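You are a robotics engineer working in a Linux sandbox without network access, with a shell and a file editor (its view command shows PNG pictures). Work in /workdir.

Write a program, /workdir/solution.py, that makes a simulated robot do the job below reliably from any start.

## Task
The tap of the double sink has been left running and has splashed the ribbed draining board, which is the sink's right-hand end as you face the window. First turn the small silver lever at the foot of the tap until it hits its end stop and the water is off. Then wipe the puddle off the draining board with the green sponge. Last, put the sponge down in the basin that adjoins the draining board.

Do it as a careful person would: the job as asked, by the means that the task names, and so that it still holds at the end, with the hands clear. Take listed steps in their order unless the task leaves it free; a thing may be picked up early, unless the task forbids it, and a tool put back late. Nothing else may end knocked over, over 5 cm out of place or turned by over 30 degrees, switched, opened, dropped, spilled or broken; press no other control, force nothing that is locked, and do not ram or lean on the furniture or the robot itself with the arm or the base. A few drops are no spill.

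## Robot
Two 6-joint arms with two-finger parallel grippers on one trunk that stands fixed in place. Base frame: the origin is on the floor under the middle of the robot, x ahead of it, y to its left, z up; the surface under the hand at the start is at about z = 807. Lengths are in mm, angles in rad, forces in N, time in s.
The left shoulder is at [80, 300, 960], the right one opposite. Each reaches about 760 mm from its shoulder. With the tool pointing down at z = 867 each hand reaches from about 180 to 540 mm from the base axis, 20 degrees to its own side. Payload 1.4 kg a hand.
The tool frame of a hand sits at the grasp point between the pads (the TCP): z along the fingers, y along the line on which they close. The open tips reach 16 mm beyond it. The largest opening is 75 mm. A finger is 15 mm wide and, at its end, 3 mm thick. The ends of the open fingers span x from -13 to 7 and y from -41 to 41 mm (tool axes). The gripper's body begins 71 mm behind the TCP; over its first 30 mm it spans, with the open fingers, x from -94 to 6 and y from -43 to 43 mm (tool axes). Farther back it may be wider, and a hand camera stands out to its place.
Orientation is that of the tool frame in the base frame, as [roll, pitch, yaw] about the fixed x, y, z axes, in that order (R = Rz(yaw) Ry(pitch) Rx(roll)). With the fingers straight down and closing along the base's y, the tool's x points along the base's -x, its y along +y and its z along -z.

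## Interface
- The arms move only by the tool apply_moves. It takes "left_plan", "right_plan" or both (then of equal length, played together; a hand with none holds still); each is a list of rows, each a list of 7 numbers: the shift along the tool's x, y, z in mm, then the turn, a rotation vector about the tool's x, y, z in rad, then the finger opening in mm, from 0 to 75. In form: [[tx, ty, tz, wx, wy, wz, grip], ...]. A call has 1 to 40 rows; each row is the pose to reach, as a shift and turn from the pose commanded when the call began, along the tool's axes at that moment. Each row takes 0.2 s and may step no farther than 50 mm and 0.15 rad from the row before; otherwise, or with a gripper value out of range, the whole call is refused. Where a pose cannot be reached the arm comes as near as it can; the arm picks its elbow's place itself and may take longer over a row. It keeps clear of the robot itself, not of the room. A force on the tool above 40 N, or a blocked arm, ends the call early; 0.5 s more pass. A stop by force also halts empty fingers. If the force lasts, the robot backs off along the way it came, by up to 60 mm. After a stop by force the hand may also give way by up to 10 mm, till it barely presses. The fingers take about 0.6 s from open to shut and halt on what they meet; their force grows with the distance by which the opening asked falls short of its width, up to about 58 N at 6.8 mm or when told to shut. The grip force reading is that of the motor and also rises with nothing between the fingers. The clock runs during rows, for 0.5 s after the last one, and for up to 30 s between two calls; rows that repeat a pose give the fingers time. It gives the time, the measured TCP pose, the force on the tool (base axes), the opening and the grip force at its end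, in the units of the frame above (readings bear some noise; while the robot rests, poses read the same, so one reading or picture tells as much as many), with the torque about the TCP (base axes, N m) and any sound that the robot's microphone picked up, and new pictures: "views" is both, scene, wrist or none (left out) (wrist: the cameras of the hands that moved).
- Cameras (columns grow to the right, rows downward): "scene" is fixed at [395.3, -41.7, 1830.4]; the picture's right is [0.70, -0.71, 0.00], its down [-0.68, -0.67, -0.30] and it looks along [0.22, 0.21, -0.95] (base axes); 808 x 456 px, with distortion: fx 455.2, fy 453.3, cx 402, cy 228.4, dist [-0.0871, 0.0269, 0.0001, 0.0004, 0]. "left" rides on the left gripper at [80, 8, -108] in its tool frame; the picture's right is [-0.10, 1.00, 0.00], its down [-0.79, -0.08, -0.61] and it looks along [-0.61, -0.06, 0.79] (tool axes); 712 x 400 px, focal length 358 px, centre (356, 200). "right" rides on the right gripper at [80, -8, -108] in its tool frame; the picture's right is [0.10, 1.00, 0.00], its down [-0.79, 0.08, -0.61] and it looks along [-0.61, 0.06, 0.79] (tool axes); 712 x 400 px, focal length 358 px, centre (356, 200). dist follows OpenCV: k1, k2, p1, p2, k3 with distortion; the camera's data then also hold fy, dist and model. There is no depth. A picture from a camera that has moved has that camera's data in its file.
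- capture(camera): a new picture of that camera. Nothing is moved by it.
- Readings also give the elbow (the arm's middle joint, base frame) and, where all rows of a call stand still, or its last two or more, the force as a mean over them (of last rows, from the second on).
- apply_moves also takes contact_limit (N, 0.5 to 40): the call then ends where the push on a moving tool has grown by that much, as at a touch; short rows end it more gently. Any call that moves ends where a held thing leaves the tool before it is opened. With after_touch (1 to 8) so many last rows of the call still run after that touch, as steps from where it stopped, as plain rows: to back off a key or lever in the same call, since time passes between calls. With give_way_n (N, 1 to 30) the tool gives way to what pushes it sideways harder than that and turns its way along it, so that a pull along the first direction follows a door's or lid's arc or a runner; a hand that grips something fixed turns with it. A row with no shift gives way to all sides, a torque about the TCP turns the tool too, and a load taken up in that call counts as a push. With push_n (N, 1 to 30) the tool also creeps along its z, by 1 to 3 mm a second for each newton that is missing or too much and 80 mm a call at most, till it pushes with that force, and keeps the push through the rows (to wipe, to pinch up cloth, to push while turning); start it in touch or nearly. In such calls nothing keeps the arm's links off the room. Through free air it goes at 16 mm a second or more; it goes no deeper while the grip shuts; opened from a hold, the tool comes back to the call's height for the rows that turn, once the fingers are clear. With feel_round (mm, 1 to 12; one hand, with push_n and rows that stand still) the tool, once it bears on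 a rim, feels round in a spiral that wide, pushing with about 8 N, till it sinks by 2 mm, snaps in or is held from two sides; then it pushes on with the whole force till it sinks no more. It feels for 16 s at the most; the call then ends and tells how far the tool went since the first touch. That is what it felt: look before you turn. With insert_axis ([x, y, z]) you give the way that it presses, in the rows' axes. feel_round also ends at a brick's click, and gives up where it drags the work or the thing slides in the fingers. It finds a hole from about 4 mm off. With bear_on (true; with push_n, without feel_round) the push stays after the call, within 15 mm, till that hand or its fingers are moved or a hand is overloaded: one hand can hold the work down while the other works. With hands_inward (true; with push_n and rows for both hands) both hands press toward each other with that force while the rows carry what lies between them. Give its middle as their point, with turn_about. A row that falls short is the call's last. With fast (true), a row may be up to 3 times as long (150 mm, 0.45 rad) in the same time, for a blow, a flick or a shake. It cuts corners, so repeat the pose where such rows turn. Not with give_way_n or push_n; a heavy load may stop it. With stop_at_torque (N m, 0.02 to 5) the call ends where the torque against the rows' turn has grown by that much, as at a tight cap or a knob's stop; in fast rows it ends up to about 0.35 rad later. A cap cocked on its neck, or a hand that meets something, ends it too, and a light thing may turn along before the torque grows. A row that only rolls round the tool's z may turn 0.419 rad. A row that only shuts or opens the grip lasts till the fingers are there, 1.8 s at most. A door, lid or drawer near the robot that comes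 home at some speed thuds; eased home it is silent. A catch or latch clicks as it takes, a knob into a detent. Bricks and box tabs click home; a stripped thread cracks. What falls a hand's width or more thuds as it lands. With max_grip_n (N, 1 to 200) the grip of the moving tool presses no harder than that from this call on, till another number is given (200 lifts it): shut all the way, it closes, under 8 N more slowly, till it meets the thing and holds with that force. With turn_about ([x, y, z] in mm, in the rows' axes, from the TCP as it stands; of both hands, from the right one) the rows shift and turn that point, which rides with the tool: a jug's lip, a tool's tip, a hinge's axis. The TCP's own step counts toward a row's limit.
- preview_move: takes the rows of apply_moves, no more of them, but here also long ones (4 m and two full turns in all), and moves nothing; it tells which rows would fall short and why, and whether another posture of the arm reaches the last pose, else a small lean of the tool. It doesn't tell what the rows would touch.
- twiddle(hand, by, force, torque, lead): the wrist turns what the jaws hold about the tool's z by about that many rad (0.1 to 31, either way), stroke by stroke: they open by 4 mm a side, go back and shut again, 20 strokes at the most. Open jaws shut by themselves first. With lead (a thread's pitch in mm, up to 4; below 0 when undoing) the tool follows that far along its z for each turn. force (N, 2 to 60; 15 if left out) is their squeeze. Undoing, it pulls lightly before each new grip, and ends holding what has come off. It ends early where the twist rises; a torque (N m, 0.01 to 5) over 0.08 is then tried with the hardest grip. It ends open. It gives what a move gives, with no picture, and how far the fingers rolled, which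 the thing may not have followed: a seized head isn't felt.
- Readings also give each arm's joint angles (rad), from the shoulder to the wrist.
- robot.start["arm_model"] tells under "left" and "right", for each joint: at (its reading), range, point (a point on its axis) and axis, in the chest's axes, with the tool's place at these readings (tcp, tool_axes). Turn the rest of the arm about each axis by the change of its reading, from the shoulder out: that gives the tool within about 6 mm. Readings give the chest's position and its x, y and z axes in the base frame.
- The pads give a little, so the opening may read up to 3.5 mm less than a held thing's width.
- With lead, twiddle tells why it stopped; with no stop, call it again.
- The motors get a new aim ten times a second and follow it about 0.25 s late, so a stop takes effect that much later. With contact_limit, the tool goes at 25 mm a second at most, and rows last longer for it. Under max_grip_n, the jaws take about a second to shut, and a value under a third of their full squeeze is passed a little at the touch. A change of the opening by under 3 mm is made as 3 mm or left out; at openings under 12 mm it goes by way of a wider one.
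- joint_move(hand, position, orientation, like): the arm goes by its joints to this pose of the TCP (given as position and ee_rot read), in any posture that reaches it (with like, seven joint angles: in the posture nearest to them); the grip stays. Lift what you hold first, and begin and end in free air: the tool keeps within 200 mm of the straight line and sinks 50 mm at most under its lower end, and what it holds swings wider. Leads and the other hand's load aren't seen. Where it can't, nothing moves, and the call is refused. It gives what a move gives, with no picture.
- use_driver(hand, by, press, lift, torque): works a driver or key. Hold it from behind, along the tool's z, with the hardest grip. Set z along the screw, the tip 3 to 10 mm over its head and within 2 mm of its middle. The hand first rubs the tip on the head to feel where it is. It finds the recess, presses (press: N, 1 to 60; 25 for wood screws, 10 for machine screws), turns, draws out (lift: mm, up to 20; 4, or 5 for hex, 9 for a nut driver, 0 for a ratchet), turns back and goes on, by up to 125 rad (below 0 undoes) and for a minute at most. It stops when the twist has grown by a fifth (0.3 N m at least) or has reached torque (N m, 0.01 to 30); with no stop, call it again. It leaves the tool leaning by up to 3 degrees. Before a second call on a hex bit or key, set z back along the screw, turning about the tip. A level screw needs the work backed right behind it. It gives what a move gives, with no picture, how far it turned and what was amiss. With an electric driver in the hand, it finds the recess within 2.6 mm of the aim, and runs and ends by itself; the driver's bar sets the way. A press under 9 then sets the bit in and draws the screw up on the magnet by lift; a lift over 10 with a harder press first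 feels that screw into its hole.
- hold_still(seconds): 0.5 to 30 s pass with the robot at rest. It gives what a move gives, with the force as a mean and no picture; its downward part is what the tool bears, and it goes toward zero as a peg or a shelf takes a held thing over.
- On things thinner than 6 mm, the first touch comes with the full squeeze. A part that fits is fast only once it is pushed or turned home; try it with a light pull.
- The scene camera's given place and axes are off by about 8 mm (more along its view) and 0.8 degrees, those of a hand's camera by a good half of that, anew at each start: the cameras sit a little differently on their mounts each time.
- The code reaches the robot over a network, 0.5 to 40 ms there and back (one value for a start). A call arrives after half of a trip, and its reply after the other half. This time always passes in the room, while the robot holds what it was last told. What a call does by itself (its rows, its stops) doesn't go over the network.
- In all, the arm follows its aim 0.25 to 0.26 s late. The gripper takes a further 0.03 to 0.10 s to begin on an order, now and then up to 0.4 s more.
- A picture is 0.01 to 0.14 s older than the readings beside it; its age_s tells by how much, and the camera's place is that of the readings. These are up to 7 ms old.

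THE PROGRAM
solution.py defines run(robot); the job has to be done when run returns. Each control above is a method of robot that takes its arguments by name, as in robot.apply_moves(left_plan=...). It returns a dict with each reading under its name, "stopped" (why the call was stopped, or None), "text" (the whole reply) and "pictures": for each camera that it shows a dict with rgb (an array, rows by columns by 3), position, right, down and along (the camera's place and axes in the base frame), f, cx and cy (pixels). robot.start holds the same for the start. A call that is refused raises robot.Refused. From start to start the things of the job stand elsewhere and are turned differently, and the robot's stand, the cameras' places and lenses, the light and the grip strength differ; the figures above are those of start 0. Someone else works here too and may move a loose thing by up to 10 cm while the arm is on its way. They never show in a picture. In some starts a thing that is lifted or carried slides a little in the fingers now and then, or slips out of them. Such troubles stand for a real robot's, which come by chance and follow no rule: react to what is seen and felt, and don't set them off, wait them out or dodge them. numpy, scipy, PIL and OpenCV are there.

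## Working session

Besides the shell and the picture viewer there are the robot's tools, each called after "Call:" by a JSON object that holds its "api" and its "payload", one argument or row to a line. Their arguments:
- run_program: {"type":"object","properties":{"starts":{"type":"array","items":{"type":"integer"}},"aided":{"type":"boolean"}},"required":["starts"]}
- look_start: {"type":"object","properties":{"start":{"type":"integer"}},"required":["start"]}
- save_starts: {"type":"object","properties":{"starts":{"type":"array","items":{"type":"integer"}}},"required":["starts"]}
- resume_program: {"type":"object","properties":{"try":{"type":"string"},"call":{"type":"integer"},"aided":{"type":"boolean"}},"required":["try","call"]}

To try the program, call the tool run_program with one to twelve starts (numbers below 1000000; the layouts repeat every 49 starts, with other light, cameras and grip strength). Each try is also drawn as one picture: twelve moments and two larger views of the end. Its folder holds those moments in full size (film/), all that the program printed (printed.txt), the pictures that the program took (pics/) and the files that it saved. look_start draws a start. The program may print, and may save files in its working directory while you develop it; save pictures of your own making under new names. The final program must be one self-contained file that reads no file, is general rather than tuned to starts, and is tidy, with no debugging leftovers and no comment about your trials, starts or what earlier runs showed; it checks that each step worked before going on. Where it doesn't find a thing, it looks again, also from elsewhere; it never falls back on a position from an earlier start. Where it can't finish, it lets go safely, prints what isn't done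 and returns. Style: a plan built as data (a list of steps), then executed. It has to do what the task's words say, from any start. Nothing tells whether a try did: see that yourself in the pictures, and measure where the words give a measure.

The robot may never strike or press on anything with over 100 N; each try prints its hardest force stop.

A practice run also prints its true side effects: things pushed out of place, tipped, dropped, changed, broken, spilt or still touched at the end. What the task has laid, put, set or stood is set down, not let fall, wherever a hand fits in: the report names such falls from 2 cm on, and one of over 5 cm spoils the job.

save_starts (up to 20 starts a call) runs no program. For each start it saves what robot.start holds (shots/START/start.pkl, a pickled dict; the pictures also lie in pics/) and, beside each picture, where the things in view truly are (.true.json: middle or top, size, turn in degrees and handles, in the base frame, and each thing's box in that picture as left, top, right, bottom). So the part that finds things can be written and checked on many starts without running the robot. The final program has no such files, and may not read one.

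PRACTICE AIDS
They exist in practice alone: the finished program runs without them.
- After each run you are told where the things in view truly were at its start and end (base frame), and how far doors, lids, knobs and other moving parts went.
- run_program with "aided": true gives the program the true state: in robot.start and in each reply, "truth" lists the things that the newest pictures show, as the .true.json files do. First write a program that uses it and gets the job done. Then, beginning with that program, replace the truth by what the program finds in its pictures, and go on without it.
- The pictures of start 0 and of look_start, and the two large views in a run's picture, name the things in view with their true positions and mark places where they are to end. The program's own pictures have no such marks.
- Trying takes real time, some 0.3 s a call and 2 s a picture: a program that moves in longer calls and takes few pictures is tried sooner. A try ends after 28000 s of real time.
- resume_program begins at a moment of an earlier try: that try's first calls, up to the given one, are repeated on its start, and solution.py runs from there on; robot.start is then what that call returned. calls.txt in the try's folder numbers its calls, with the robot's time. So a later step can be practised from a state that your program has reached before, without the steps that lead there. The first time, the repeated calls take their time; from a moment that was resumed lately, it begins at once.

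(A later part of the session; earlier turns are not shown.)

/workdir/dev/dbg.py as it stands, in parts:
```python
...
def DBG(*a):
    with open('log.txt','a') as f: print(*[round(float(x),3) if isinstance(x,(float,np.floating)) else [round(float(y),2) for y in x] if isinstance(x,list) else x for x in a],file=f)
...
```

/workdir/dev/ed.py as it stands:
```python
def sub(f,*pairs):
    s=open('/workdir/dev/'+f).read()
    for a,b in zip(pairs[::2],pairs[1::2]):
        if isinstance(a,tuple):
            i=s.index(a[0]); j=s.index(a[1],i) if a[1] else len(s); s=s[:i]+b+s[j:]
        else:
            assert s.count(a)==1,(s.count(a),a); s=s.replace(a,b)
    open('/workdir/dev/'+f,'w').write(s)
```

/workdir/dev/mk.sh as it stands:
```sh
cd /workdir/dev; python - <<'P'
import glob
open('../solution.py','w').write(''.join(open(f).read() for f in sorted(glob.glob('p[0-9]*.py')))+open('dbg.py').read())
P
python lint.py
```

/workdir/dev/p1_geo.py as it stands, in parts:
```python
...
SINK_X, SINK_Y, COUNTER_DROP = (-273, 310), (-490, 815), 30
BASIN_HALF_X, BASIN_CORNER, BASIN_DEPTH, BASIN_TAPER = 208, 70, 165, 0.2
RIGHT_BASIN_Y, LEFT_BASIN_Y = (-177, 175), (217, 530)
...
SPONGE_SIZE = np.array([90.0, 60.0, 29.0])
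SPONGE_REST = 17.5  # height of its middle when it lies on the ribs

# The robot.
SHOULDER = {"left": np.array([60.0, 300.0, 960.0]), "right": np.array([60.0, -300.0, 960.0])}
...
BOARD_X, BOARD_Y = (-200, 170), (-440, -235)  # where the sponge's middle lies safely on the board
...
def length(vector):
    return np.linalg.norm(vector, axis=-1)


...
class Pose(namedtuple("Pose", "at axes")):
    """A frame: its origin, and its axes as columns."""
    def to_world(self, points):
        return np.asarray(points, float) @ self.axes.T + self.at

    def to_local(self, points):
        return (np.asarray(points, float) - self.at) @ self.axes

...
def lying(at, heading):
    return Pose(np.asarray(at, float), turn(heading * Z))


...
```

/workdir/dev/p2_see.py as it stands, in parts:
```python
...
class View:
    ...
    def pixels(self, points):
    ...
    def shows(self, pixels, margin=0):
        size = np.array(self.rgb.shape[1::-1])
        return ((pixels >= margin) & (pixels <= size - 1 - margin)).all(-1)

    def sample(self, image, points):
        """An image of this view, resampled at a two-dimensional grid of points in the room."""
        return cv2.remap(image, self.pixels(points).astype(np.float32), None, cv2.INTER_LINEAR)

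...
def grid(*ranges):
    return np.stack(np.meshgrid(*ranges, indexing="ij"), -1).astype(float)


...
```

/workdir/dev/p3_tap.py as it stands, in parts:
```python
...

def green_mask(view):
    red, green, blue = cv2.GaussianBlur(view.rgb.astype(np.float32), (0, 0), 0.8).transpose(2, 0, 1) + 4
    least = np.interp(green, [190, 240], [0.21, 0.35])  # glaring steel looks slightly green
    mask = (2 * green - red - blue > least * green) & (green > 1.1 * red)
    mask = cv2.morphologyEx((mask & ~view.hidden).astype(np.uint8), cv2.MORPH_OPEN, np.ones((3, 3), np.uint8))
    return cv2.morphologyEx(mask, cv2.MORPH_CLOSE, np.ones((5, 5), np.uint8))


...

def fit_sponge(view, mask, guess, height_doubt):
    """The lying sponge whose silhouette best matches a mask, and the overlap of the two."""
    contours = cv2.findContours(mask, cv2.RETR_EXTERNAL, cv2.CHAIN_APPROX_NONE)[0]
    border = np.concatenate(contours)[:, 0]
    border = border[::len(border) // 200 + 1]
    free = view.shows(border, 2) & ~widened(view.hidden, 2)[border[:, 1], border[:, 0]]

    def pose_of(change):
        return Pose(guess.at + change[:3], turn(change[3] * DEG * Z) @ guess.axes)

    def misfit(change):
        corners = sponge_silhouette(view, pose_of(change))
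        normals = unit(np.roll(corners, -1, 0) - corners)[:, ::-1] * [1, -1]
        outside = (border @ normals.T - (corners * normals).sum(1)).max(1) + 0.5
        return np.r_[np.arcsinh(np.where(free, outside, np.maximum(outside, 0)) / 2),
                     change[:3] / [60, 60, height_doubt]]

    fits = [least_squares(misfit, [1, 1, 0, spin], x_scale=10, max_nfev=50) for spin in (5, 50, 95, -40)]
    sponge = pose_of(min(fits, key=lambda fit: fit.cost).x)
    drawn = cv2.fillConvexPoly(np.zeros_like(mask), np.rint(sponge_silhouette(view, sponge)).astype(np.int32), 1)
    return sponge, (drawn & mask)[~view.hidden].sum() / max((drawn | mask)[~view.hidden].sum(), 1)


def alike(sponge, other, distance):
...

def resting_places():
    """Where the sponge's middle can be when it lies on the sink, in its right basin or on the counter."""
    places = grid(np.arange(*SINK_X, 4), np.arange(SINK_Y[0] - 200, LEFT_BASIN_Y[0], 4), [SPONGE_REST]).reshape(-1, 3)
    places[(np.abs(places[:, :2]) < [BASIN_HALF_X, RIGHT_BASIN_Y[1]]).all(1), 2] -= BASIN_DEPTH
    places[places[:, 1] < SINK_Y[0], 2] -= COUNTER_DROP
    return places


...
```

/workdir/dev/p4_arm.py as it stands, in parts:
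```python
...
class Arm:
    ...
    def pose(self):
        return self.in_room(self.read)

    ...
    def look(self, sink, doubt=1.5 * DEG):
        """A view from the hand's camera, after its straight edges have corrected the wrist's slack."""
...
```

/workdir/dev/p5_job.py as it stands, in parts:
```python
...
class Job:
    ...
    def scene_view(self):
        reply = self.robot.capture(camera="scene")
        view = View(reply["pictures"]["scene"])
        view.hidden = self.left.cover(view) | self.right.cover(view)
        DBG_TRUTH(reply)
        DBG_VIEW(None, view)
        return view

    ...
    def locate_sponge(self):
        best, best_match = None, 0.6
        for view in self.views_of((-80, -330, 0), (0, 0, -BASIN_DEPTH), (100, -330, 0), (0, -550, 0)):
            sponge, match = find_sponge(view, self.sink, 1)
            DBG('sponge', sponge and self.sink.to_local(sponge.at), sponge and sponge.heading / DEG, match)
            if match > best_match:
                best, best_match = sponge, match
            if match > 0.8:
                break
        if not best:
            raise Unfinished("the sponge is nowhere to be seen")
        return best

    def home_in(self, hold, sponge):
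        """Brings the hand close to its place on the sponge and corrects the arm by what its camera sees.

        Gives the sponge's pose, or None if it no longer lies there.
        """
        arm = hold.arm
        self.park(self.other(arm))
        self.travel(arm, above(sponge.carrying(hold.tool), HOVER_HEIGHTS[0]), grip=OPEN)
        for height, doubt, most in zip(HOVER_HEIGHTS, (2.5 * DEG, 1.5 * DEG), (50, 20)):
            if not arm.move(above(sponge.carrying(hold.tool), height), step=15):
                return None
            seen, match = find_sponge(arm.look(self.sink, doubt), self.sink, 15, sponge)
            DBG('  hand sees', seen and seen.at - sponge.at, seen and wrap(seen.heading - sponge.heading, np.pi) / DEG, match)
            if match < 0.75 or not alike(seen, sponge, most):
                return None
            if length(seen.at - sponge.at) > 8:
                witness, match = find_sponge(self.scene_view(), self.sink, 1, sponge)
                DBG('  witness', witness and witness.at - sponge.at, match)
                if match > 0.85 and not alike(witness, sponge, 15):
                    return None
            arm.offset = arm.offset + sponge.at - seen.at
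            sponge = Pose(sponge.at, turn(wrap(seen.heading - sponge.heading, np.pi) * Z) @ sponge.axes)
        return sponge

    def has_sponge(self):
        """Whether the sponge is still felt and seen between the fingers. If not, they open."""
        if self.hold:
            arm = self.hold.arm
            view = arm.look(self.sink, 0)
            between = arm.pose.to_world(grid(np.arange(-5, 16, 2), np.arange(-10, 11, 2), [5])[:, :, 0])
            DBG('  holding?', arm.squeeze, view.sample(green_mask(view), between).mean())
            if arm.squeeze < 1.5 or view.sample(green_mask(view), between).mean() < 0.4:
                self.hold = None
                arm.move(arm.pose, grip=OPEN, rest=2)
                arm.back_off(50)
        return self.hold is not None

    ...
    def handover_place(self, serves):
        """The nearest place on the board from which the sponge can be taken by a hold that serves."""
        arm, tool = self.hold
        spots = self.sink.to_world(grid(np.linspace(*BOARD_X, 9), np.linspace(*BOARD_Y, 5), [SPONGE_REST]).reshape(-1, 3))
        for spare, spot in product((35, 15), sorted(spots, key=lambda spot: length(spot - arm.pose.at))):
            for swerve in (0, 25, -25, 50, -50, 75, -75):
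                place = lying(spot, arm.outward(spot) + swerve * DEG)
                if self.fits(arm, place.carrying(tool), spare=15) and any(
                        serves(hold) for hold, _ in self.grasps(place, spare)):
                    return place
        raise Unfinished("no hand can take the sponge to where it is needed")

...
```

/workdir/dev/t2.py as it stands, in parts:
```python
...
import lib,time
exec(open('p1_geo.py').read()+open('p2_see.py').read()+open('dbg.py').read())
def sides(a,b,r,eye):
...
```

View /workdir/v/a.png

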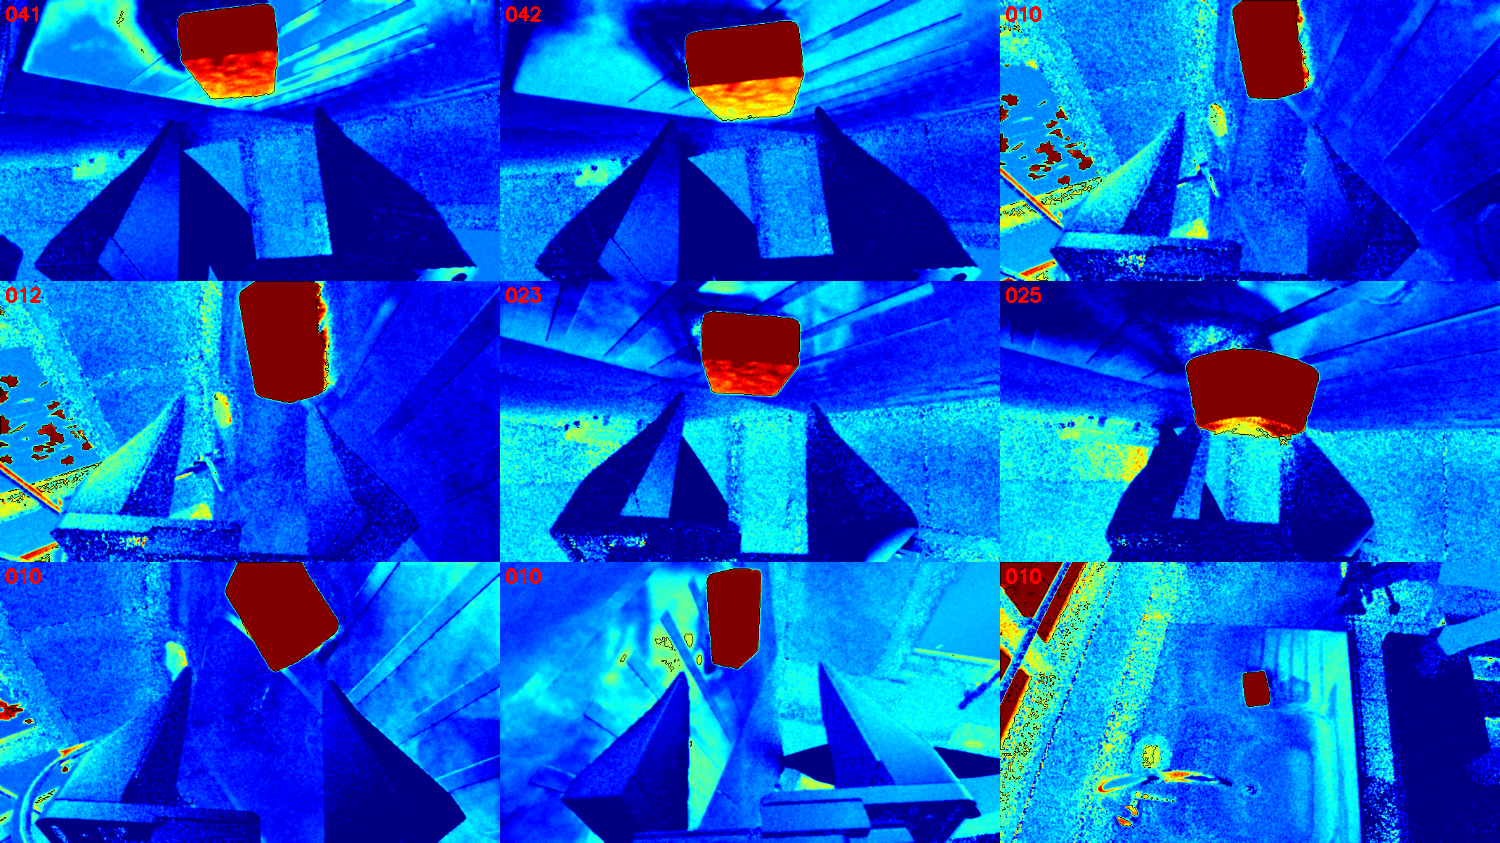

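```bash
cd /workdir/dev && python - <<'E'
from ed import sub
sub('p3_tap.py',
('def green_mask(view):','    mask = (2 * green'),'''def green_mask(view, least=GREEN):
    red, green, blue = cv2.GaussianBlur(view.rgb.astype(np.float32), (0, 0), 0.8).transpose(2, 0, 1) + 4
    least = np.interp(green, [190, 240], [least, 0.35])  # glaring steel looks slightly green
''',
'def fit_sponge(view, mask, guess, height_doubt):','def fit_sponge(view, mask, guess, spins, height_doubt):',
'for spin in (5, 50, 95, -40)]','for spin in spins]',
('def resting_places():',None),'''def resting_height(places):
    """How high the sponge's middle is where it lies on the sink, in its right basin or on the counter."""
    in_basin = (np.abs(places[..., :2]) < [BASIN_HALF_X, RIGHT_BASIN_Y[1]]).all(-1)
    return SPONGE_REST - BASIN_DEPTH * in_basin - COUNTER_DROP * (places[..., 1] < SINK_Y[0] - SPONGE_SIZE[1] / 2)


def green_patches(view, sink, least):
    """The largest green patches that lie over places where the sponge can rest, each with these places."""
    count, labels, stats, _ = cv2.connectedComponentsWithStats(green_mask(view, least))
    places = grid(np.arange(*SINK_X, 4), np.arange(SINK_Y[0] - 200, LEFT_BASIN_Y[0], 4), [0]).reshape(-1, 3)
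    places = sink.to_world(places + resting_height(places)[:, None] * Z)
    places = places[view.shows(view.pixels(places))]
    over = labels[tuple(np.rint(view.pixels(places)).astype(int).T[::-1])]
    areas = stats[:, cv2.CC_STAT_AREA] * (np.bincount(over, minlength=count) > 20)
    areas[0] = 0
    return [((labels == label).astype(np.uint8), places[over == label])
            for label in np.argsort(-areas)[:2] if areas[label] > max(150, 0.2 * areas.max())]


def find_sponge(view, sink):
    """The sponge's pose and how well it matches; or None and 0."""
    def plausibility(fit):
        place = sink.to_local(fit[0].at)
        return fit[1] - abs(place[2] - resting_height(place)) / 300

    fits = [fit_sponge(view, patch, Pose(places[places[:, 2] == z].mean(0), sink.axes), (5, 50, 95, -40), 1)
            for least in (GREEN, PALE_GREEN) for patch, places in green_patches(view, sink, least)
            for z in np.unique(places[:, 2])]
    return max(fits, key=plausibility, default=(None, 0.0))


def find_sponge_again(view, sink, expected, height_doubt):
    """The same for a sponge that is expected close to a pose."""
    fits = [fit_sponge(view, patch, expected, [1], height_doubt)
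            for least in (GREEN, PALE_GREEN) for patch, _ in green_patches(view, sink, least)]
    return max(fits, key=lambda fit: fit[1], default=(None, 0.0))


''')
sub('p1_geo.py','''lies on the ribs
''','''lies on the ribs
GREEN, PALE_GREEN = 0.21, 0.11  # its least excess of green, and that of its top where the window's sheen lies on it
''')
sub('p5_job.py','find_sponge(view, self.sink, 1)','find_sponge(view, self.sink)',
'find_sponge(arm.look(self.sink, doubt), self.sink, 15, sponge)','find_sponge_again(arm.look(self.sink, doubt), self.sink, sponge, 15)',
'find_sponge(self.scene_view(), self.sink, 1, sponge)','find_sponge(self.scene_view(), self.sink)',
'sorted(spots, key=lambda spot: length(spot - arm.pose.at))):','sorted(spots, key=lambda spot: length(spot - middle))):',
'''        for spare, spot in product((35, 15)''','''        middle = self.sink.to_world([-100, np.mean(BOARD_Y), 0])
        for spare, spot in product((35, 15)''')
E
cat t6.py; cat fake.py
```

```text
from env import *
import os
import env; env.DBG=lambda *a:None
if not os.path.exists('sinks.pkl'): pickle.dump({i:tuple(find_sink(View(load(i)['pictures']['scene']))) for i in range(60)},open('sinks.pkl','wb'))
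SS=pickle.load(open('sinks.pkl','rb')); ims=[]; out=[]
for i in range(60):
    v=View(load(i)['pictures']['scene']); S=Pose(*SS[i]); o,yaw=frame(i); T=Pose(o,turn(yaw*Z)); t=truth(i).get('sponge')
    sp,q=find_sponge(v,S,1)
    if t is None: out.append(f'{i} no truth {q:.2f}'); continue
    k=np.array(t['corners']); e=max([k[1]-k[0],k[2]-k[1]],key=lambda v:np.hypot(*v[:2]))
    c=v.pixels(t['centre']).astype(int); m=green_mask(v); im=v.rgb.copy()
    cv2.drawContours(im,cv2.findContours(m,0,1)[0],-1,(255,0,0))
    im=np.pad(im,((60,60),(60,60),(0,0)))[c[1]+15:c[1]+105,c[0]+15:c[0]+105]; ims.append(lab(cv2.resize(im,(150,150)),i))
    out.append(f'{i} None' if sp is None else f'{i} {(S.to_local(sp.at)-T.to_local(t["centre"])).round()[:2]} {wrap(sp.heading-S.heading-bearing(e)+yaw,np.pi)/DEG:.0f} q{q:.2f} s{length(S.at-o):.0f}')
print(' | '.join(out)); save('a',lib.grid(ims,12))
# kinematic stand-in for the robot, to exercise the planner on many layouts
from env import *
import env,traceback
L=[]
for n in('DBG_TRUTH','DBG_MOVE','DBG_VIEW','DBG_LOOK'): setattr(env,n,lambda *a:None)
env.DBG=lambda *a:L.append(a)
class Rob:
    class Refused(Exception): pass
    def __init__(s,S,sp):
        s.S,s.sp=S,sp; s.p={c:Pose(np.array([396,y,885.]),hand_axes(0,0)) for c,y in(('left',302),('right',-302))}; s.g={'left':75,'right':75}; s.held=None; s.start=s.rep(); s.start['pictures']={'left':0,'right':0}; s.bad=set()
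    def rep(s):
        r={'stopped':None}
        for c in s.p: r.update({c+'_position':s.p[c].at,c+'_ee_rot':Rotation.from_matrix(s.p[c].axes).as_euler('xyz'),c+'_opening':s.g[c],c+'_grip_force':5})
        return r
    def apply_moves(s,**k):
        c='left' if 'left_plan' in k else 'right'; p0=s.p[c]; last=np.zeros(7)
        for row in k[c+'_plan']:
            assert length(np.array(row[:3])-last[:3])<=50 and length(turn_between(turn(last[3:6]),turn(row[3:6])))<=.15,'step'
            last=np.array(row); s.p[c]=p0.carrying(Pose(np.array(row[:3]),turn(row[3:6]))); s.g[c]=row[6]
            if s.job.sink and not s.job.is_clear(s.p[c]): s.bad.add((c,*((s.S.to_local(s.p[c].at)/50).round()*50).astype(int).tolist()))
        return s.rep()
env.find_camera_mount=lambda p,t:Pose(np.array([80,0,-108.]),np.eye(3))
Arm.bear_down=lambda s,p,f:(s.move(p),p)[1]
def slide(s,a,sh,f):
    if s.grip==0: s.robot.sp=s.robot.sp.shifted(sh)
    [s._within_reach(s.pressing(a.shifted(k*sh),f*(.6*unit(sh)-Z))) for k in(0,1)]
    return s.move(a.shifted(sh))
Arm.slide=slide
def home(s,h,sp,lift=0):
    s.park(s.other(h.arm)); p=sp.carrying(h.tool); s.travel(h.arm,above(p,65),grip=75); h.arm.move(above(p,38)); return sp
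Job.home_in=home; Job.has_sponge=lambda s:s.hold is not None
Job.locate_sponge=lambda s:(s.park(*s.arms),s.robot.sp)[1]
lay0=Job.lay
def lay(s,p): s.robot.sp=p; return lay0(s,p)
Job.lay=lay
class V: hidden=False
Job.scene_view=lambda s:V(); Arm.look=lambda s,*a:(L.append(('LOOK',s.side)),V())[1]; Arm.cover=lambda s,v:False; env.wet_places=lambda *a:None
def one(S,sp):
    L.clear(); r=Rob(S,sp); j=r.job=Job(r); t=time.time(); res='ok'
    try:
        for a in j.arms: a.move(a.aim.shifted(30*Z),PARKED[a.side])
        j.sink=S; j.puddle=Puddle(np.array([-105,-255,0.]),46,.1)
        take_sponge(j); wipe(j); board_is_dry(j); lay_in_basin(j); withdraw(j)
    except Exception as e: res='FAIL '+str(e)+' '+'>'.join(f.name for f in traceback.extract_tb(e.__traceback__)[1:])
    return res+' '+' '.join(a[0][0]+a[1][0]+(f'{length(a[2]):.0f}t{a[3]:.0f}' if a[0]=='DRAG' else f'{a[3]:.0f}p{a[4]:.0f}' if a[0]=='TAKE' else '?' if a[0]=='LOOK' else '') for a in L if a[0] in('DRAG','TAKE','LAY'))+f' {time.time()-t:.0f}s'+(f' in{max(a[1] for a in L if a[0]=="  drawn in")}' if any(a[0]=='  drawn in' for a in L) else '')+(f' UNCLEAR {sorted(r.bad)[:2]}' if r.bad else '')
def layout(i):
    o,yaw=frame(i); S=lying(o,yaw); t=truth(i)['sponge']; k=np.array(t['corners']); e=max([k[1]-k[0],k[2]-k[1]],key=lambda v:np.hypot(*v[:2]))
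    return S,lying([*t['centre'][:2],o[2]+SPONGE_REST],bearing(e))
if __name__=='__main__':
    print(' | '.join(f'{i} '+one(*layout(i)) for i in list(range(49))+[50,51,52,60,63,65,68,72,75,77,78,79]))
```

```bash
cd /workdir/dev && python - <<'E'
from ed import sub
sub('p3_tap.py','''def find_sponge_again(''','''def has_left(view, sponge):
    """Whether the view shows something else where the sponge was."""
    inside = sponge.to_world(grid(np.arange(-38, 39, 4), np.arange(-24, 25, 4), [0])[:, :, 0])
    bare = (green_mask(view, PALE_GREEN) == 0) & ~view.hidden
    return view.sample(bare.astype(np.uint8), inside).mean() > 0.08


def find_sponge_again(''')
sub('p5_job.py',('            if length(seen.at - sponge.at) > 8:','        return sponge\n\n    def has_sponge'),'''            miss = sponge.at - seen.at
            if length(miss) > 8 and has_left(self.scene_view(), sponge):
                DBG('  has left')
                return None
            arm.offset = arm.offset + miss
            if length(miss) > 30:
                return None
            sponge = lying(sponge.at, seen.heading)
''',
"Gives the sponge's pose, or None if it no longer lies there.","Gives the sponge's pose, or None if it may have been moved meanwhile.",
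"arm.squeeze, view.sample(green_mask(view), between).mean())","arm.squeeze, view.sample(green_mask(view, PALE_GREEN), between).mean())",
"or view.sample(green_mask(view), between).mean() < 0.4","or view.sample(green_mask(view, PALE_GREEN), between).mean() < 0.4")
sub('t6.py','find_sponge(v,S,1)','find_sponge(v,S)')
sub('t6.py'," s{length(S.at-o):.0f}')"," {\"LEFT\" if has_left(v,sp) else \"\"}')")
E
time python t6.py | sed 's/\. /,/g; s/[][]//g; s/  */ /g'; bash mk.sh
```

```text
0 0,4. -1 q0.92 | 1 -1,-1. -0 q0.94 | 2 1,0. -1 q0.96 | 3 -0, 3. -2 q0.98 | 4 -0,-1. 1 q0.98 | 5 1,2. -0 q0.94 | 6 0,1. -0 q0.97 | 7 -1,-1. -1 q0.96 | 8 -3, 1. -1 q0.96 | 9 -3, 2. -0 q0.96 | 10 -2,-0. -1 q0.96 | 11 -2, 5. -2 q0.96 | 12 1,3. -0 q0.93 | 13 -1, 1. -1 q0.96 | 14 0,-1. -0 q0.96 | 15 -0,-3. 1 q0.95 | 16 -2,-1. -0 q0.98 | 17 0,-3. 0 q0.94 | 18 -0, 1. -1 q0.94 | 19 -1, 3. -0 q0.95 | 20 0,0. 0 q0.92 | 21 -1,-7. -1 q0.93 | 22 -0,-3. -1 q0.91 | 23 -1,-10. 0 q0.94 | 24 -0, 3. -1 q0.93 | 25 -3, 1. -1 q0.96 | 26 -1,-3. 0 q0.91 | 27 -1, 3. 0 q0.97 | 28 -1, 3. -0 q0.94 | 29 -0,-1. 0 q0.98 | 30 -1, 1. -2 q0.95 | 31 -2, 1. -0 q0.97 | 32 0,0. 0 q0.94 | 33 -1, 2. 1 q0.94 | 34 -2,-1. -1 q0.97 | 35 1,-2. 0 q0.95 | 36 0,-0. 2 q0.93 | 37 -2,-2. 0 q0.97 | 38 0,4. -1 q0.96 | 39 1,-1. 1 q0.96 | 40 1,1. -0 q0.96 | 41 -1,-1. 2 q0.98 | 42 -1, 1. -0 q0.93 | 43 -0, 1. 1 q0.97 | 44 -0,-2. -1 q0.93 | 45 -1, 0. 1 q0.96 | 46 -1, 1. 1 q0.96 | 47 -0,-0. 2 q0.94 | 48 -0, 2. 0 q0.92 | 49 -0, 0. -0 q0.97 | 50 -1, 0. -1 q0.95 | 51 -1, 4. 1 q0.92 | 52 5,2. -3 q0.77 | 53 1,1. -0 q0.95 | 54 -2, 6. -1 q0.94 | 55 1,-1. -0 q0.98 | 56 -1, 3. -0 q0.93 | 57 -2, 2. -0 q0.96 | 58 -1,-1. -1 q0.95 | 59 -1,-1. -0 q0.97 
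undefined set() unused set()
real	0m15.001s
user	0m14.442s
sys	0m0.743s
```

Call:
{"api": "run_program", "payload": {
  "starts": [47,46,14,8,6,15,52,3,17,23,34,21]
}}

```text
start 47: the program ran to its end; ended at 218 s after 162 calls; force stops 0; side effects: none; picture: runs/013_start47/film.png
truly, at the start (base frame, mm): tap lever middle [791.0, 161.0, 900.0], turned to 50.0 degrees (shut 0.0, open 50.0); sponge middle [556.0, -181.0, 856.0]; right sink top [544.0, 60.0, 675.0], turned -178.0 degrees; swivel spout middle [721.0, 195.0, 1090.0], turned to 0.0 degrees (shut -50.0, open 30.0)
truly, at the end (base frame, mm): tap lever middle [784.0, 161.0, 885.0], turned to 0.0 degrees (shut 0.0, open 50.0); sponge middle [537.0, 23.0, 691.0]; right sink top [544.0, 60.0, 675.0], turned -178.0 degrees; swivel spout middle [721.0, 195.0, 1090.0], turned to -0.0 degrees (shut -50.0, open 30.0)
truly, parts that move: tap lever turns from 0 (shut) to 50 (open) degrees: 50 at the start, -0 to 50 on the way, 0 at the end; swivel spout turns from -50 (shut) to 30 (open) degrees: 0 at the start, 0 to 0 on the way, -0 at the end
The tap is off, the board is wiped and the sponge lies in the basin.

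start 46: the program ran to its end; ended at 209 s after 159 calls; force stops 0; side effects: none; picture: runs/013_start46/film.png
truly, at the start (base frame, mm): tap lever middle [830.0, 186.0, 898.0], turned to 50.0 degrees (shut 0.0, open 50.0); sponge middle [561.0, -236.0, 855.0]; right sink top [576.0, 103.0, 674.0], turned 177.0 degrees; swivel spout middle [762.0, 224.0, 1089.0], turned to 0.0 degrees (shut -50.0, open 30.0)
truly, at the end (base frame, mm): tap lever middle [823.0, 186.0, 884.0], turned to -0.0 degrees (shut 0.0, open 50.0); sponge middle [605.0, 88.0, 690.0]; right sink top [576.0, 103.0, 674.0], turned 177.0 degrees
truly, parts that move: tap lever turns from 0 (shut) to 50 (open) degrees: 50 at the start, -0 to 50 on the way, -0 at the end; swivel spout turns from -50 (shut) to 30 (open) degrees: 0 at the start, 0 to 0 on the way, -0 at the end
The tap is off, the board is wiped and the sponge lies in the basin.

start 14: the program ran to its end; ended at 265 s after 179 calls; force stops 0; side effects: none; picture: runs/013_start14/film.png
truly, at the start (base frame, mm): tap lever middle [802.0, 148.0, 893.0], turned to 50.0 degrees (shut 0.0, open 50.0); sponge middle [630.0, -211.0, 850.0]; right sink top [547.0, 69.0, 669.0], turned 176.0 degrees; swivel spout middle [735.0, 188.0, 1084.0], turned to 0.0 degrees (shut -50.0, open 30.0); cutlery pot middle [609.0, 664.0, 906.0], turned -176.0 degrees
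truly, at the end (base frame, mm): tap lever middle [795.0, 149.0, 878.0], turned to -0.0 degrees (shut 0.0, open 50.0); sponge middle [513.0, 76.0, 685.0]; right sink top [547.0, 69.0, 669.0], turned 176.0 degrees; cutlery pot middle [609.0, 664.0, 906.0], turned -176.0 degrees; swivel spout middle [735.0, 188.0, 1084.0], turned to -0.0 degrees (shut -50.0, open 30.0)
truly, parts that move: tap lever turns from 0 (shut) to 50 (open) degrees: 50 at the start, -0 to 50 on the way, -0 at the end; swivel spout turns from -50 (shut) to 30 (open) degrees: 0 at the start, 0 to 0 on the way, -0 at the end
The tap is off, the board is wiped and the sponge lies in the basin.

start 8: the program ran to its end; ended at 181 s after 133 calls; force stops 0; side effects: none; picture: runs/013_start8/film.png
truly, at the start (base frame, mm): tap lever middle [836.0, 256.0, 892.0], turned to 50.0 degrees (shut 0.0, open 50.0); sponge middle [600.0, -242.0, 848.0]; right sink top [579.0, 183.0, 667.0], turned 175.0 degrees; swivel spout middle [770.0, 297.0, 1082.0], turned to 0.0 degrees (shut -50.0, open 30.0)
truly, at the end (base frame, mm): tap lever middle [829.0, 257.0, 877.0], turned to -0.0 degrees (shut 0.0, open 50.0); sponge middle [640.0, 142.0, 683.0]; right sink top [579.0, 183.0, 667.0], turned 175.0 degrees; swivel spout middle [770.0, 297.0, 1082.0], turned to -0.0 degrees (shut -50.0, open 30.0)
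truly, parts that move: tap lever turns from 0 (shut) to 50 (open) degrees: 50 at the start, -0 to 50 on the way, -0 at the end; swivel spout turns from -50 (shut) to 30 (open) degrees: 0 at the start, 0 to 0 on the way, -0 at the end
The tap is off, the board is wiped and the sponge lies in the basin.

start 6: the program ran to its end; ended at 149 s after 113 calls; force stops 0; side effects: none; picture: runs/013_start6/film.png
truly, at the start (base frame, mm): tap lever middle [773.0, 181.0, 896.0], turned to 50.0 degrees (shut 0.0, open 50.0); sponge middle [551.0, -281.0, 852.0]; right sink top [518.0, 102.0, 671.0], turned 176.0 degrees; swivel spout middle [706.0, 220.0, 1087.0], turned to 0.0 degrees (shut -50.0, open 30.0); cutlery pot middle [581.0, 697.0, 909.0], turned -176.0 degrees; soap bar middle [778.0, 68.0, 849.0], turned -179.0 degrees; soap dish middle [778.0, 68.0, 844.0], turned 176.0 degrees
truly, at the end (base frame, mm): tap lever middle [766.0, 182.0, 881.0], turned to -0.0 degrees (shut 0.0, open 50.0); sponge middle [485.0, 96.0, 687.0]; right sink top [518.0, 102.0, 671.0], turned 176.0 degrees; swivel spout middle [706.0, 220.0, 1087.0], turned to 0.0 degrees (shut -50.0, open 30.0); cutlery pot middle [581.0, 697.0, 909.0], turned -176.0 degrees
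truly, parts that move: tap lever turns from 0 (shut) to 50 (open) degrees: 50 at the start, -0 to 50 on the way, -0 at the end; swivel spout turns from -50 (shut) to 30 (open) degrees: 0 at the start, 0 to 0 on the way, 0 at the end
The tap is off, the board is wiped and the sponge lies in the basin.

start 15: the program ran to its end; ended at 148 s after 108 calls; force stops 0; side effects: none; picture: runs/013_start15/film.png
truly, at the start (base frame, mm): tap lever middle [818.0, 219.0, 903.0], turned to 50.0 degrees (shut 0.0, open 50.0); sponge middle [646.0, -183.0, 859.0]; right sink top [570.0, 121.0, 678.0], turned -179.0 degrees; swivel spout middle [748.0, 253.0, 1094.0], turned to 0.0 degrees (shut -50.0, open 30.0)
truly, at the end (base frame, mm): tap lever middle [811.0, 219.0, 888.0], turned to -0.0 degrees (shut 0.0, open 50.0); sponge middle [571.0, 117.0, 694.0]; right sink top [570.0, 121.0, 678.0], turned -179.0 degrees; swivel spout middle [748.0, 253.0, 1094.0], turned to -0.0 degrees (shut -50.0, open 30.0)
truly, parts that move: tap lever turns from 0 (shut) to 50 (open) degrees: 50 at the start, -0 to 50 on the way, -0 at the end; swivel spout turns from -50 (shut) to 30 (open) degrees: 0 at the start, 0 to 0 on the way, -0 at the end
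The tap is off, the board is wiped and the sponge lies in the basin.

start 52: the program ran to its end; ended at 150 s after 107 calls; force stops 0; side effects: none; picture: runs/013_start52/film.png
truly, at the start (base frame, mm): tap lever middle [821.0, 184.0, 892.0], turned to 50.0 degrees (shut 0.0, open 50.0); sponge middle [478.0, -270.0, 848.0]; right sink top [566.0, 104.0, 667.0], turned 176.0 degrees; swivel spout middle [753.0, 223.0, 1083.0], turned to 0.0 degrees (shut -50.0, open 30.0)
truly, at the end (base frame, mm): tap lever middle [814.0, 184.0, 877.0], turned to -0.0 degrees (shut 0.0, open 50.0); sponge middle [554.0, 108.0, 683.0]; right sink top [566.0, 104.0, 667.0], turned 176.0 degrees; swivel spout middle [753.0, 223.0, 1083.0], turned to -0.0 degrees (shut -50.0, open 30.0)
truly, parts that move: tap lever turns from 0 (shut) to 50 (open) degrees: 50 at the start, -0 to 50 on the way, -0 at the end; swivel spout turns from -50 (shut) to 30 (open) degrees: 0 at the start, 0 to 0 on the way, -0 at the end
The tap is off, the board is wiped and the sponge lies in the basin.

start 3: the program ran to its end; ended at 197 s after 130 calls; force stops 0; side effects: none; picture: runs/013_start3/film.png
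truly, at the start (base frame, mm): tap lever middle [833.0, 383.0, 909.0], turned to 50.0 degrees (shut 0.0, open 50.0); sponge middle [491.0, -71.0, 866.0]; right sink top [578.0, 304.0, 685.0], turned 176.0 degrees; soap bar middle [838.0, 270.0, 863.0], turned -179.0 degrees; soap dish middle [838.0, 270.0, 858.0], turned 176.0 degrees; swivel spout middle [766.0, 423.0, 1100.0], turned to 0.0 degrees (shut -50.0, open 30.0)
truly, at the end (base frame, mm): tap lever middle [826.0, 384.0, 895.0], turned to 0.0 degrees (shut 0.0, open 50.0); sponge middle [626.0, 264.0, 701.0]; right sink top [578.0, 304.0, 685.0], turned 176.0 degrees; swivel spout middle [766.0, 423.0, 1100.0], turned to -0.0 degrees (shut -50.0, open 30.0)
truly, parts that move: tap lever turns from 0 (shut) to 50 (open) degrees: 50 at the start, -0 to 50 on the way, 0 at the end; swivel spout turns from -50 (shut) to 30 (open) degrees: 0 at the start, 0 to 0 on the way, -0 at the end; curtain ring slides from 0 (shut) to 769 (open) mm: -0 at the start, -0 to -0 on the way, -0 at the end
The tap is off, the board is wiped and the sponge lies in the basin.

start 17: the program ran to its end; ended at 211 s after 129 calls; force stops 0; side effects: sponge was laid on the spill, not wiped over it; picture: runs/013_start17/film.png
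truly, at the start (base frame, mm): tap lever middle [787.0, 333.0, 901.0], turned to 50.0 degrees (shut 0.0, open 50.0); sponge middle [690.0, -109.0, 858.0]; right sink top [549.0, 212.0, 676.0], turned -174.0 degrees; swivel spout middle [714.0, 360.0, 1092.0], turned to 0.0 degrees (shut -50.0, open 30.0); soap bar middle [812.0, 222.0, 854.0], turned -169.0 degrees; soap dish middle [812.0, 222.0, 849.0], turned -174.0 degrees
truly, at the end (base frame, mm): tap lever middle [780.0, 332.0, 886.0], turned to -0.0 degrees (shut 0.0, open 50.0); sponge middle [690.0, -109.0, 858.0]; right sink top [549.0, 212.0, 676.0], turned -174.0 degrees; swivel spout middle [714.0, 361.0, 1092.0], turned to -0.2 degrees (shut -50.0, open 30.0)
truly, parts that move: tap lever turns from 0 (shut) to 50 (open) degrees: 50 at the start, -0 to 50 on the way, -0 at the end; swivel spout turns from -50 (shut) to 30 (open) degrees: 0 at the start, -0.2 to 0 on the way, -0.2 at the end
Could not take the sponge: the sponge could not be taken.
Not done: take the sponge, wipe the draining board, put the sponge in the basin, take the hands away

start 23: the program ran to its end; ended at 173 s after 109 calls; force stops 0; side effects: sponge was laid on the spill, not wiped over it; picture: runs/013_start23/film.png
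truly, at the start (base frame, mm): tap lever middle [848.0, 225.0, 909.0], turned to 50.0 degrees (shut 0.0, open 50.0); sponge middle [640.0, -146.0, 866.0]; right sink top [591.0, 151.0, 684.0], turned 175.0 degrees; swivel spout middle [782.0, 266.0, 1100.0], turned to 0.0 degrees (shut -50.0, open 30.0)
truly, at the end (base frame, mm): tap lever middle [841.0, 225.0, 894.0], turned to -0.0 degrees (shut 0.0, open 50.0); sponge middle [640.0, -146.0, 866.0]; right sink top [591.0, 151.0, 684.0], turned 175.0 degrees
truly, parts that move: tap lever turns from 0 (shut) to 50 (open) degrees: 50 at the start, -0 to 50 on the way, -0 at the end; swivel spout turns from -50 (shut) to 30 (open) degrees: 0 at the start, 0 to 0 on the way, -0 at the end
Could not take the sponge: the sponge could not be taken.
Not done: take the sponge, wipe the draining board, put the sponge in the basin, take the hands away

start 34: the program ran to its end; ended at 212 s after 164 calls; force stops 0; side effects: none; picture: runs/013_start34/film.png
truly, at the start (base frame, mm): tap lever middle [807.0, 389.0, 898.0], turned to 50.0 degrees (shut 0.0, open 50.0); sponge middle [739.0, -80.0, 855.0]; right sink top [568.0, 269.0, 674.0], turned -174.0 degrees; swivel spout middle [734.0, 417.0, 1089.0], turned to 0.0 degrees (shut -50.0, open 30.0); soap bar middle [831.0, 278.0, 852.0], turned -169.0 degrees; soap dish middle [831.0, 278.0, 847.0], turned -174.0 degrees
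truly, at the end (base frame, mm): tap lever middle [800.0, 389.0, 884.0], turned to -0.0 degrees (shut 0.0, open 50.0); sponge middle [624.0, 238.0, 690.0]; right sink top [568.0, 269.0, 674.0], turned -174.0 degrees; swivel spout middle [734.0, 417.0, 1089.0], turned to -0.0 degrees (shut -50.0, open 30.0)
truly, parts that move: tap lever turns from 0 (shut) to 50 (open) degrees: 50 at the start, -0 to 50 on the way, -0 at the end; swivel spout turns from -50 (shut) to 30 (open) degrees: 0 at the start, 0 to 0 on the way, -0 at the end
The tap is off, the board is wiped and the sponge lies in the basin.

start 21: the program ran to its end; ended at 435 s after 236 calls; force stops 0; side effects: sponge tipped; picture: runs/013_start21/film.png
truly, at the start (base frame, mm): tap lever middle [799.0, 282.0, 895.0], turned to 50.0 degrees (shut 0.0, open 50.0); sponge middle [707.0, -33.0, 851.0]; right sink top [551.0, 182.0, 670.0], turned -179.0 degrees; swivel spout middle [729.0, 316.0, 1086.0], turned to 0.0 degrees (shut -50.0, open 30.0); soap bar middle [814.0, 170.0, 848.0], turned -174.0 degrees; soap dish middle [814.0, 170.0, 843.0], turned -179.0 degrees
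truly, at the end (base frame, mm): tap lever middle [792.0, 282.0, 880.0], turned to 0.0 degrees (shut 0.0, open 50.0); sponge middle [484.0, -159.0, 868.0]; right sink top [551.0, 182.0, 670.0], turned -179.0 degrees; swivel spout middle [729.0, 316.0, 1086.0], turned to -0.0 degrees (shut -50.0, open 30.0)
truly, parts that move: tap lever turns from 0 (shut) to 50 (open) degrees: 50 at the start, -0 to 50 on the way, 0 at the end; swivel spout turns from -50 (shut) to 30 (open) degrees: 0 at the start, 0 to 0 on the way, -0 at the end
Could not put the sponge in the basin: the sponge could not be taken.
Not done: put the sponge in the basin, take the hands away
```

```bash
cd /workdir/dev && cat > sm.py <<'E'
import sys,re,glob
for d in sorted(x for a in sys.argv[1:] for x in glob.glob('/workdir/runs/'+a)):
    out=[]; lev=[]; vn=0
    def nums(s): return ','.join(f'{float(x):.0f}' if abs(float(x))>=1 or float(x)<=0 or len(x)<4 else f'{float(x):.2f}'[1:] for x in re.findall(r'-?\d+\.?\d*(?:e-?\d+)?',s))
    for l in open(d+'/log.txt'):
        l=l.strip(); w=l.split()
        if not w: continue
        if w[0]=='view': vn=w[1]; continue
        if w[0]=='lever': lev.append((float(w[1]),float(w[2]))); continue
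        if l.startswith('['):
            t=re.sub(r' at .* m-?\d+ ?',' ',l).strip()
            if len(t.split())>2: out.append('!'+t[:100])
            continue
        if lev: out.append(f'lever n{len(lev)} f{max(lev)[0]:.0f} a{lev[-1][1]:.0f}'); lev=[]
        if w[0] in('lean','mount','slack','sink','STEP','TRUE','drawn') : continue
        if w[0]=='tap': n=nums(l).split(','); out.append('tap '+','.join(n[:4]+n[-1:])); continue
        if w[0]=='holding?':
            if float(w[1])<4 or float(w[2])<.6: out.append(f'v{vn}hold?'+nums(l))
            continue
        if w[0]=='hand': out.append(f'v{vn}:'+(nums(l) or 'None')); continue
        if w[0] in('TAKE','DRAG','LAY'): n=nums(l).split(','); out.append(w[0]+w[1][0]+' '+','.join(n[3:] if w[0]=='TAKE' else n)); continue
        if w[0]=='puddle': n=nums(l).split(','); out.append('pud '+','.join(n[:2]+n[3:5])); continue
        if w[0]=='stream': out.append('stream'+w[2]); continue
        out.append(w[0][:3]+' '+nums(l) if w[0] in('sponge','wet') else l)
    print('==',d.split('/')[-1],'; '.join(out))
E
python sm.py '013*'
```

```text
== 013_start14 tap -30,-7,13,50,.42; tap -5,-1,-0,50,.42; lever n19 f8 a-2; stream-0.001; pud -74,-256,30,.06; pud -104,-258,46,.16; spo 101,-275,18,106,.95; DRAGr -131,-73,0,48; v11:3,-11,4,.18,.99; v13:2,-3,-1,1,.99; spo -33,-359,18,-77,.97; TAKEr 30,-76; v20:0,14,-1,2,.99; v22:-0,1,-1,.29,.99; wet 0,0,.92; wet 640,0,0; wet 0,0,.67; wet 140,0,0; LAYr -40,-10,-150,40; spo -33,4,-147,40,.98
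== 013_start15 tap 13,-12,-12,50,.42; tap -7,2,-1,51,.40; lever n18 f8 a-1; stream-0.009; pud -108,-262,42,.14; spo 72,-307,18,12,.95; TAKEr 44,1; v10:-8,2,5,-2,.97; v12:0,2,-1,-0,.97; ![67s] r stopped in row 2 (right hand): the held thing left the tool; the commanded pose is now the; wet 0,0,0; LAYr -10,-10,-150,40; spo 1,-6,-147,40,.96
== 013_start17 tap 1,14,0,49,.41; tap -3,2,0,50,.42; ![42s] l stopped in row 3 (left hand): the held thing left the tool; the commanded pose is now the; lever n14 f10 a26; lever n3 f6 a4; stream-0.017; pud -106,-258,46,.10; spo 108,-336,18,145,.94; DRAGr -96,-29,0,48; v14:-30,-8,10,-0,.98; has left; spo 107,-337,18,-35,.93; DRAGr -96,-29,0,48; v17:-30,-8,11,.26,.99; has left; spo 107,-336,18,-35,.94; DRAGr -96,-29,0,48; v20:-30,-8,10,-1,.99; has left; spo 107,-336,18,-35,.94; DRAGr -96,-29,0,48; v23:-30,-9,11,.09,.98; has left; spo 108,-337,18,145,.94; DRAGr -96,-29,0,48; v26:-31,-8,11,-0,.99; has left; spo 108,-337,18,145,.94; DRAGr -96,-29,0,48; v29:-31,-8,11,-0,.98; has left; spo 107,-336,18,-35,.93; DRAGr -96,-29,0,48; v32:-30,-8,10,.12,.99; has left; spo 108,-336,18,-35,.94; DRAGr -96,-29,0,48; v35:-30,-8,11,-0,.98; has left; spo 108,-336,18,-35,.94; DRAGr -96,-29,0,48; v38:-30,-8,10,-0,.98; has left; spo 108,-337,18,-35,.94; DRAGr -96,-29,0,48; v41:-30,-8,11,-0,.98; has left
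== 013_start21 tap -18,-16,-3,49,.44; tap -3,-1,-0,50,.42; lever n20 f8 a-1; stream-0.022; pud -106,-264,46,.14; spo 150,-225,18,163,.94; DRAGr -74,-67,0,48; v10:24,-2,5,.21,.98; v12:3,-2,0,.01,.99; spo 80,-292,18,164,.97; TAKEr 44,-33; v18:-11,10,-3,.49,.99; v20:4,-2,-2,-0,.97; ![99s] r stopped in row 3 (right hand): the held thing left the tool; the commanded pose is now the; wet 0,0,0; LAYr -108,-338,18,-30; spo -106,-343,18,-30,.94; TAKEl 38,20; v38:-9,11,7,.16,.96; v40:2,1,-1,.13,.96; v42hold?0,1; spo -70,-346,17,2,.60; spo -56,-367,20,143,.73; spo -45,-343,19,162,1; TAKEl 44,28; v46:-53,17,26,-11,.42; spo -70,-346,17,2,.60; spo -57,-367,20,142,.73; spo -42,-346,18,-19,.80; TAKEl 44,27; v50:-57,20,28,-11,.41; spo -70,-346,17,2,.60; spo -55,-369,20,-37,.72; spo -44,-345,19,162,.81; TAKEl 44,28; v54:-58,22,29,-10,.39; spo -70,-346,17,2,.60; spo -58,-366,20,-38,.73; spo -43,-344,18,-19,.81; TAKEl 44,27; v58:-59,22,30,-10,.39; spo -70,-346,17,2,.60; spo -57,-368,20,143,.73; spo -45,-344,19,-18,.81; TAKEl 44,28; v62:-55,20,28,-10,.40; spo -70,-346,17,2,1; spo -55,-369,20,-37,.73; spo -42,-345,18,-18,.81; TAKEl 44,28; v66:-56,19,28,-11,.41; spo -70,-346,17,2,.60; spo -57,-367,20,-37,.73; spo -43,-344,18,-19,.81; TAKEl 44,27; v70:-55,18,27,-10,.41; spo -70,-346,17,2,.60; spo -57,-368,20,143,.73; spo -44,-344,19,-18,.81; TAKEl 44,28; v74:-55,19,27,-10,.41
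== 013_start23 tap 32,-12,7,48,.39; tap -1,-1,-0,50,.42; lever n25 f11 a0; stream-0.012; pud -106,-266,46,.13; spo 73,-302,18,81,.94; DRAGr -99,10,0,48; v10:-26,-2,7,-0,.97; has left; spo 73,-302,18,81,.94; DRAGr -99,10,0,48; v13:-25,-1,6,.05,.97; has left; spo 73,-302,18,81,.94; DRAGr -99,10,0,48; v16:-24,-1,6,-0,.98; has left; spo 74,-302,18,81,.94; DRAGr -99,10,0,48; v19:-25,-1,6,-0,.98; has left; spo 73,-302,18,81,.93; DRAGr -99,10,0,48; v22:-25,-1,5,-0,.98; has left; spo 73,-302,18,82,.94; DRAGr -99,10,0,48; v25:-26,-2,7,-0,.97; has left; spo 73,-302,18,82,.94; DRAGr -99,10,0,48; v28:-26,-2,7,-0,.98; has left; spo 73,-302,18,-99,.94; DRAGr -99,10,0,48; v31:-24,-1,6,-0,.97; has left; spo 73,-302,18,82,.94; DRAGr -99,10,0,48; v34:-25,-1,6,-0,.97; has left; spo 73,-302,18,81,.94; DRAGr -99,10,0,48; v37:-25,-1,6,-0,.98; has left
== 013_start3 tap 18,1,-2,50,.41; tap -7,1,0,50,.42; lever n22 f9 a-1; stream-0.011; pud -88,-242,34,.07; pud -104,-258,50,.14; spo -63,-376,18,108,.97; TAKEl 30,-31; v11:-5,4,8,2,.97; v13:-0,-1,-1,-0,.96; wet 0,0,.63; wet 0,0,0; LAYl 50,-40,-150,-3; spo 44,-18,-148,26,.61; spo 0; spo 0; spo 46,-43,-146,-3,.98
== 013_start34 tap 25,-10,3,50,.42; tap -5,-3,-1,50,.43; lever n20 f8 a-2; stream-0.027; pud -106,-260,46,.14; spo 133,-366,18,84,.97; DRAGr -200,9,0,61; v10:-20,-0,8,.09,.97; v12:2,1,-0,-0,.98; spo -67,-342,18,-97,.97; TAKEr 30,58; v21:5,-4,2,-1,.98; v22:1,2,-2,.06,.98; wet 0,0,.03; LAYr -108,-338,18,2; spo -101,-345,18,-179,.98; TAKEl 44,42; v40:-17,5,7,.36,.97; v42:2,1,-1,-0,.96; LAYl 50,-40,-150,-7; spo 52,-39,-147,-6,.97
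== 013_start46 tap -7,-3,-0,50,.38; tap -6,-2,-0,50,.38; lever n22 f8 a-1; stream-0.021; pud -108,-252,46,.14; spo 2,-337,18,92,.96; DRAGr -99,-13,0,48; v10:2,-4,3,-0,.98; v11:2,-2,1,-0,.98; spo -102,-360,18,89,.92; TAKEr 38,83; v17:4,-3,-1,.85,.96; v18:-1,1,-2,.14,.97; ![100s] r stopped in row 2 (right hand): the held thing left the tool; the commanded pose is now the; wet 0,0,0; LAYr -108,-338,18,9; spo -98,-345,18,9,.96; TAKEr 44,1; v36:-6,6,2,-0,.97; v38:2,1,-1,.26,.97; ![184s] r stopped in row 2 (right hand): the held thing left the tool; the commanded pose is now the; LAYr 20,-10,-150,37; spo 29,-11,-147,38,.95
== 013_start47 tap 21,-2,-0,48,.36; tap -4,-4,-2,50,.39; lever n17 f8 a1; stream-0.006; pud -106,-258,46,.09; pud -104,-258,46,.14; spo 7,-242,18,-73,.93; DRAGr -122,-28,0,48; v11:-16,3,6,-3,.99; v13:-1,0,-0,-0,.99; spo -122,-274,18,-77,.95; TAKEr 18,-90; v20:8,12,1,-1,.99; v22:0,-2,-1,.05,.97; wet 0,0,0; LAYr -108,-338,18,4; spo -104,-331,18,-175,.97; TAKEr 30,.05; v40:-12,-5,0,-1,.98; v42:3,-1,-2,.04,.98; LAYr -10,-40,-150,35; spo -8,-36,-146,36,.90
== 013_start52 tap -2,-9,-2,49,.41; tap -1,1,-1,50,.41; lever n17 f8 a-2; stream-0.02; pud -104,-260,46,.11; spo -64,-380,18,110,.96; TAKEr 38,-74; v10:-17,3,8,.21,.98; v12:0,-4,-1,-0,.96; wet 0,0,0; LAYr -10,-10,-150,40; spo -12,1,-147,40,.95
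== 013_start6 tap 0,22,10,50,.36; tap -9,-1,0,50,.41; lever n22 f8 a-0; stream-0.007; pud -108,-252,46,.13; spo 58,-379,18,35,.97; TAKEr 30,33; v10:11,-7,3,.24,.97; v12:2,1,-3,.04,.97; wet 0,0,.05; LAYr -40,-10,-150,42; spo -31,-6,-147,42,.97
== 013_start8 tap -18,-9,-14,50,.41; tap -0,-0,-0,51,.41; lever n18 f8 a-1; stream-0.021; pud -106,-256,46,.15; spo 55,-420,18,95,.97; DRAGr -124,84,0,48; v10:20,2,1,1,.98; v12:2,-2,1,-1,.98; spo -77,-350,18,91,.95; TAKEl 44,-39; v19:-1,10,8,.62,.96; v21:-0,-1,-1,.13,.96; wet 0,0,0; LAYl 50,-40,-150,-16; spo 66,-35,-147,-17,.96
```

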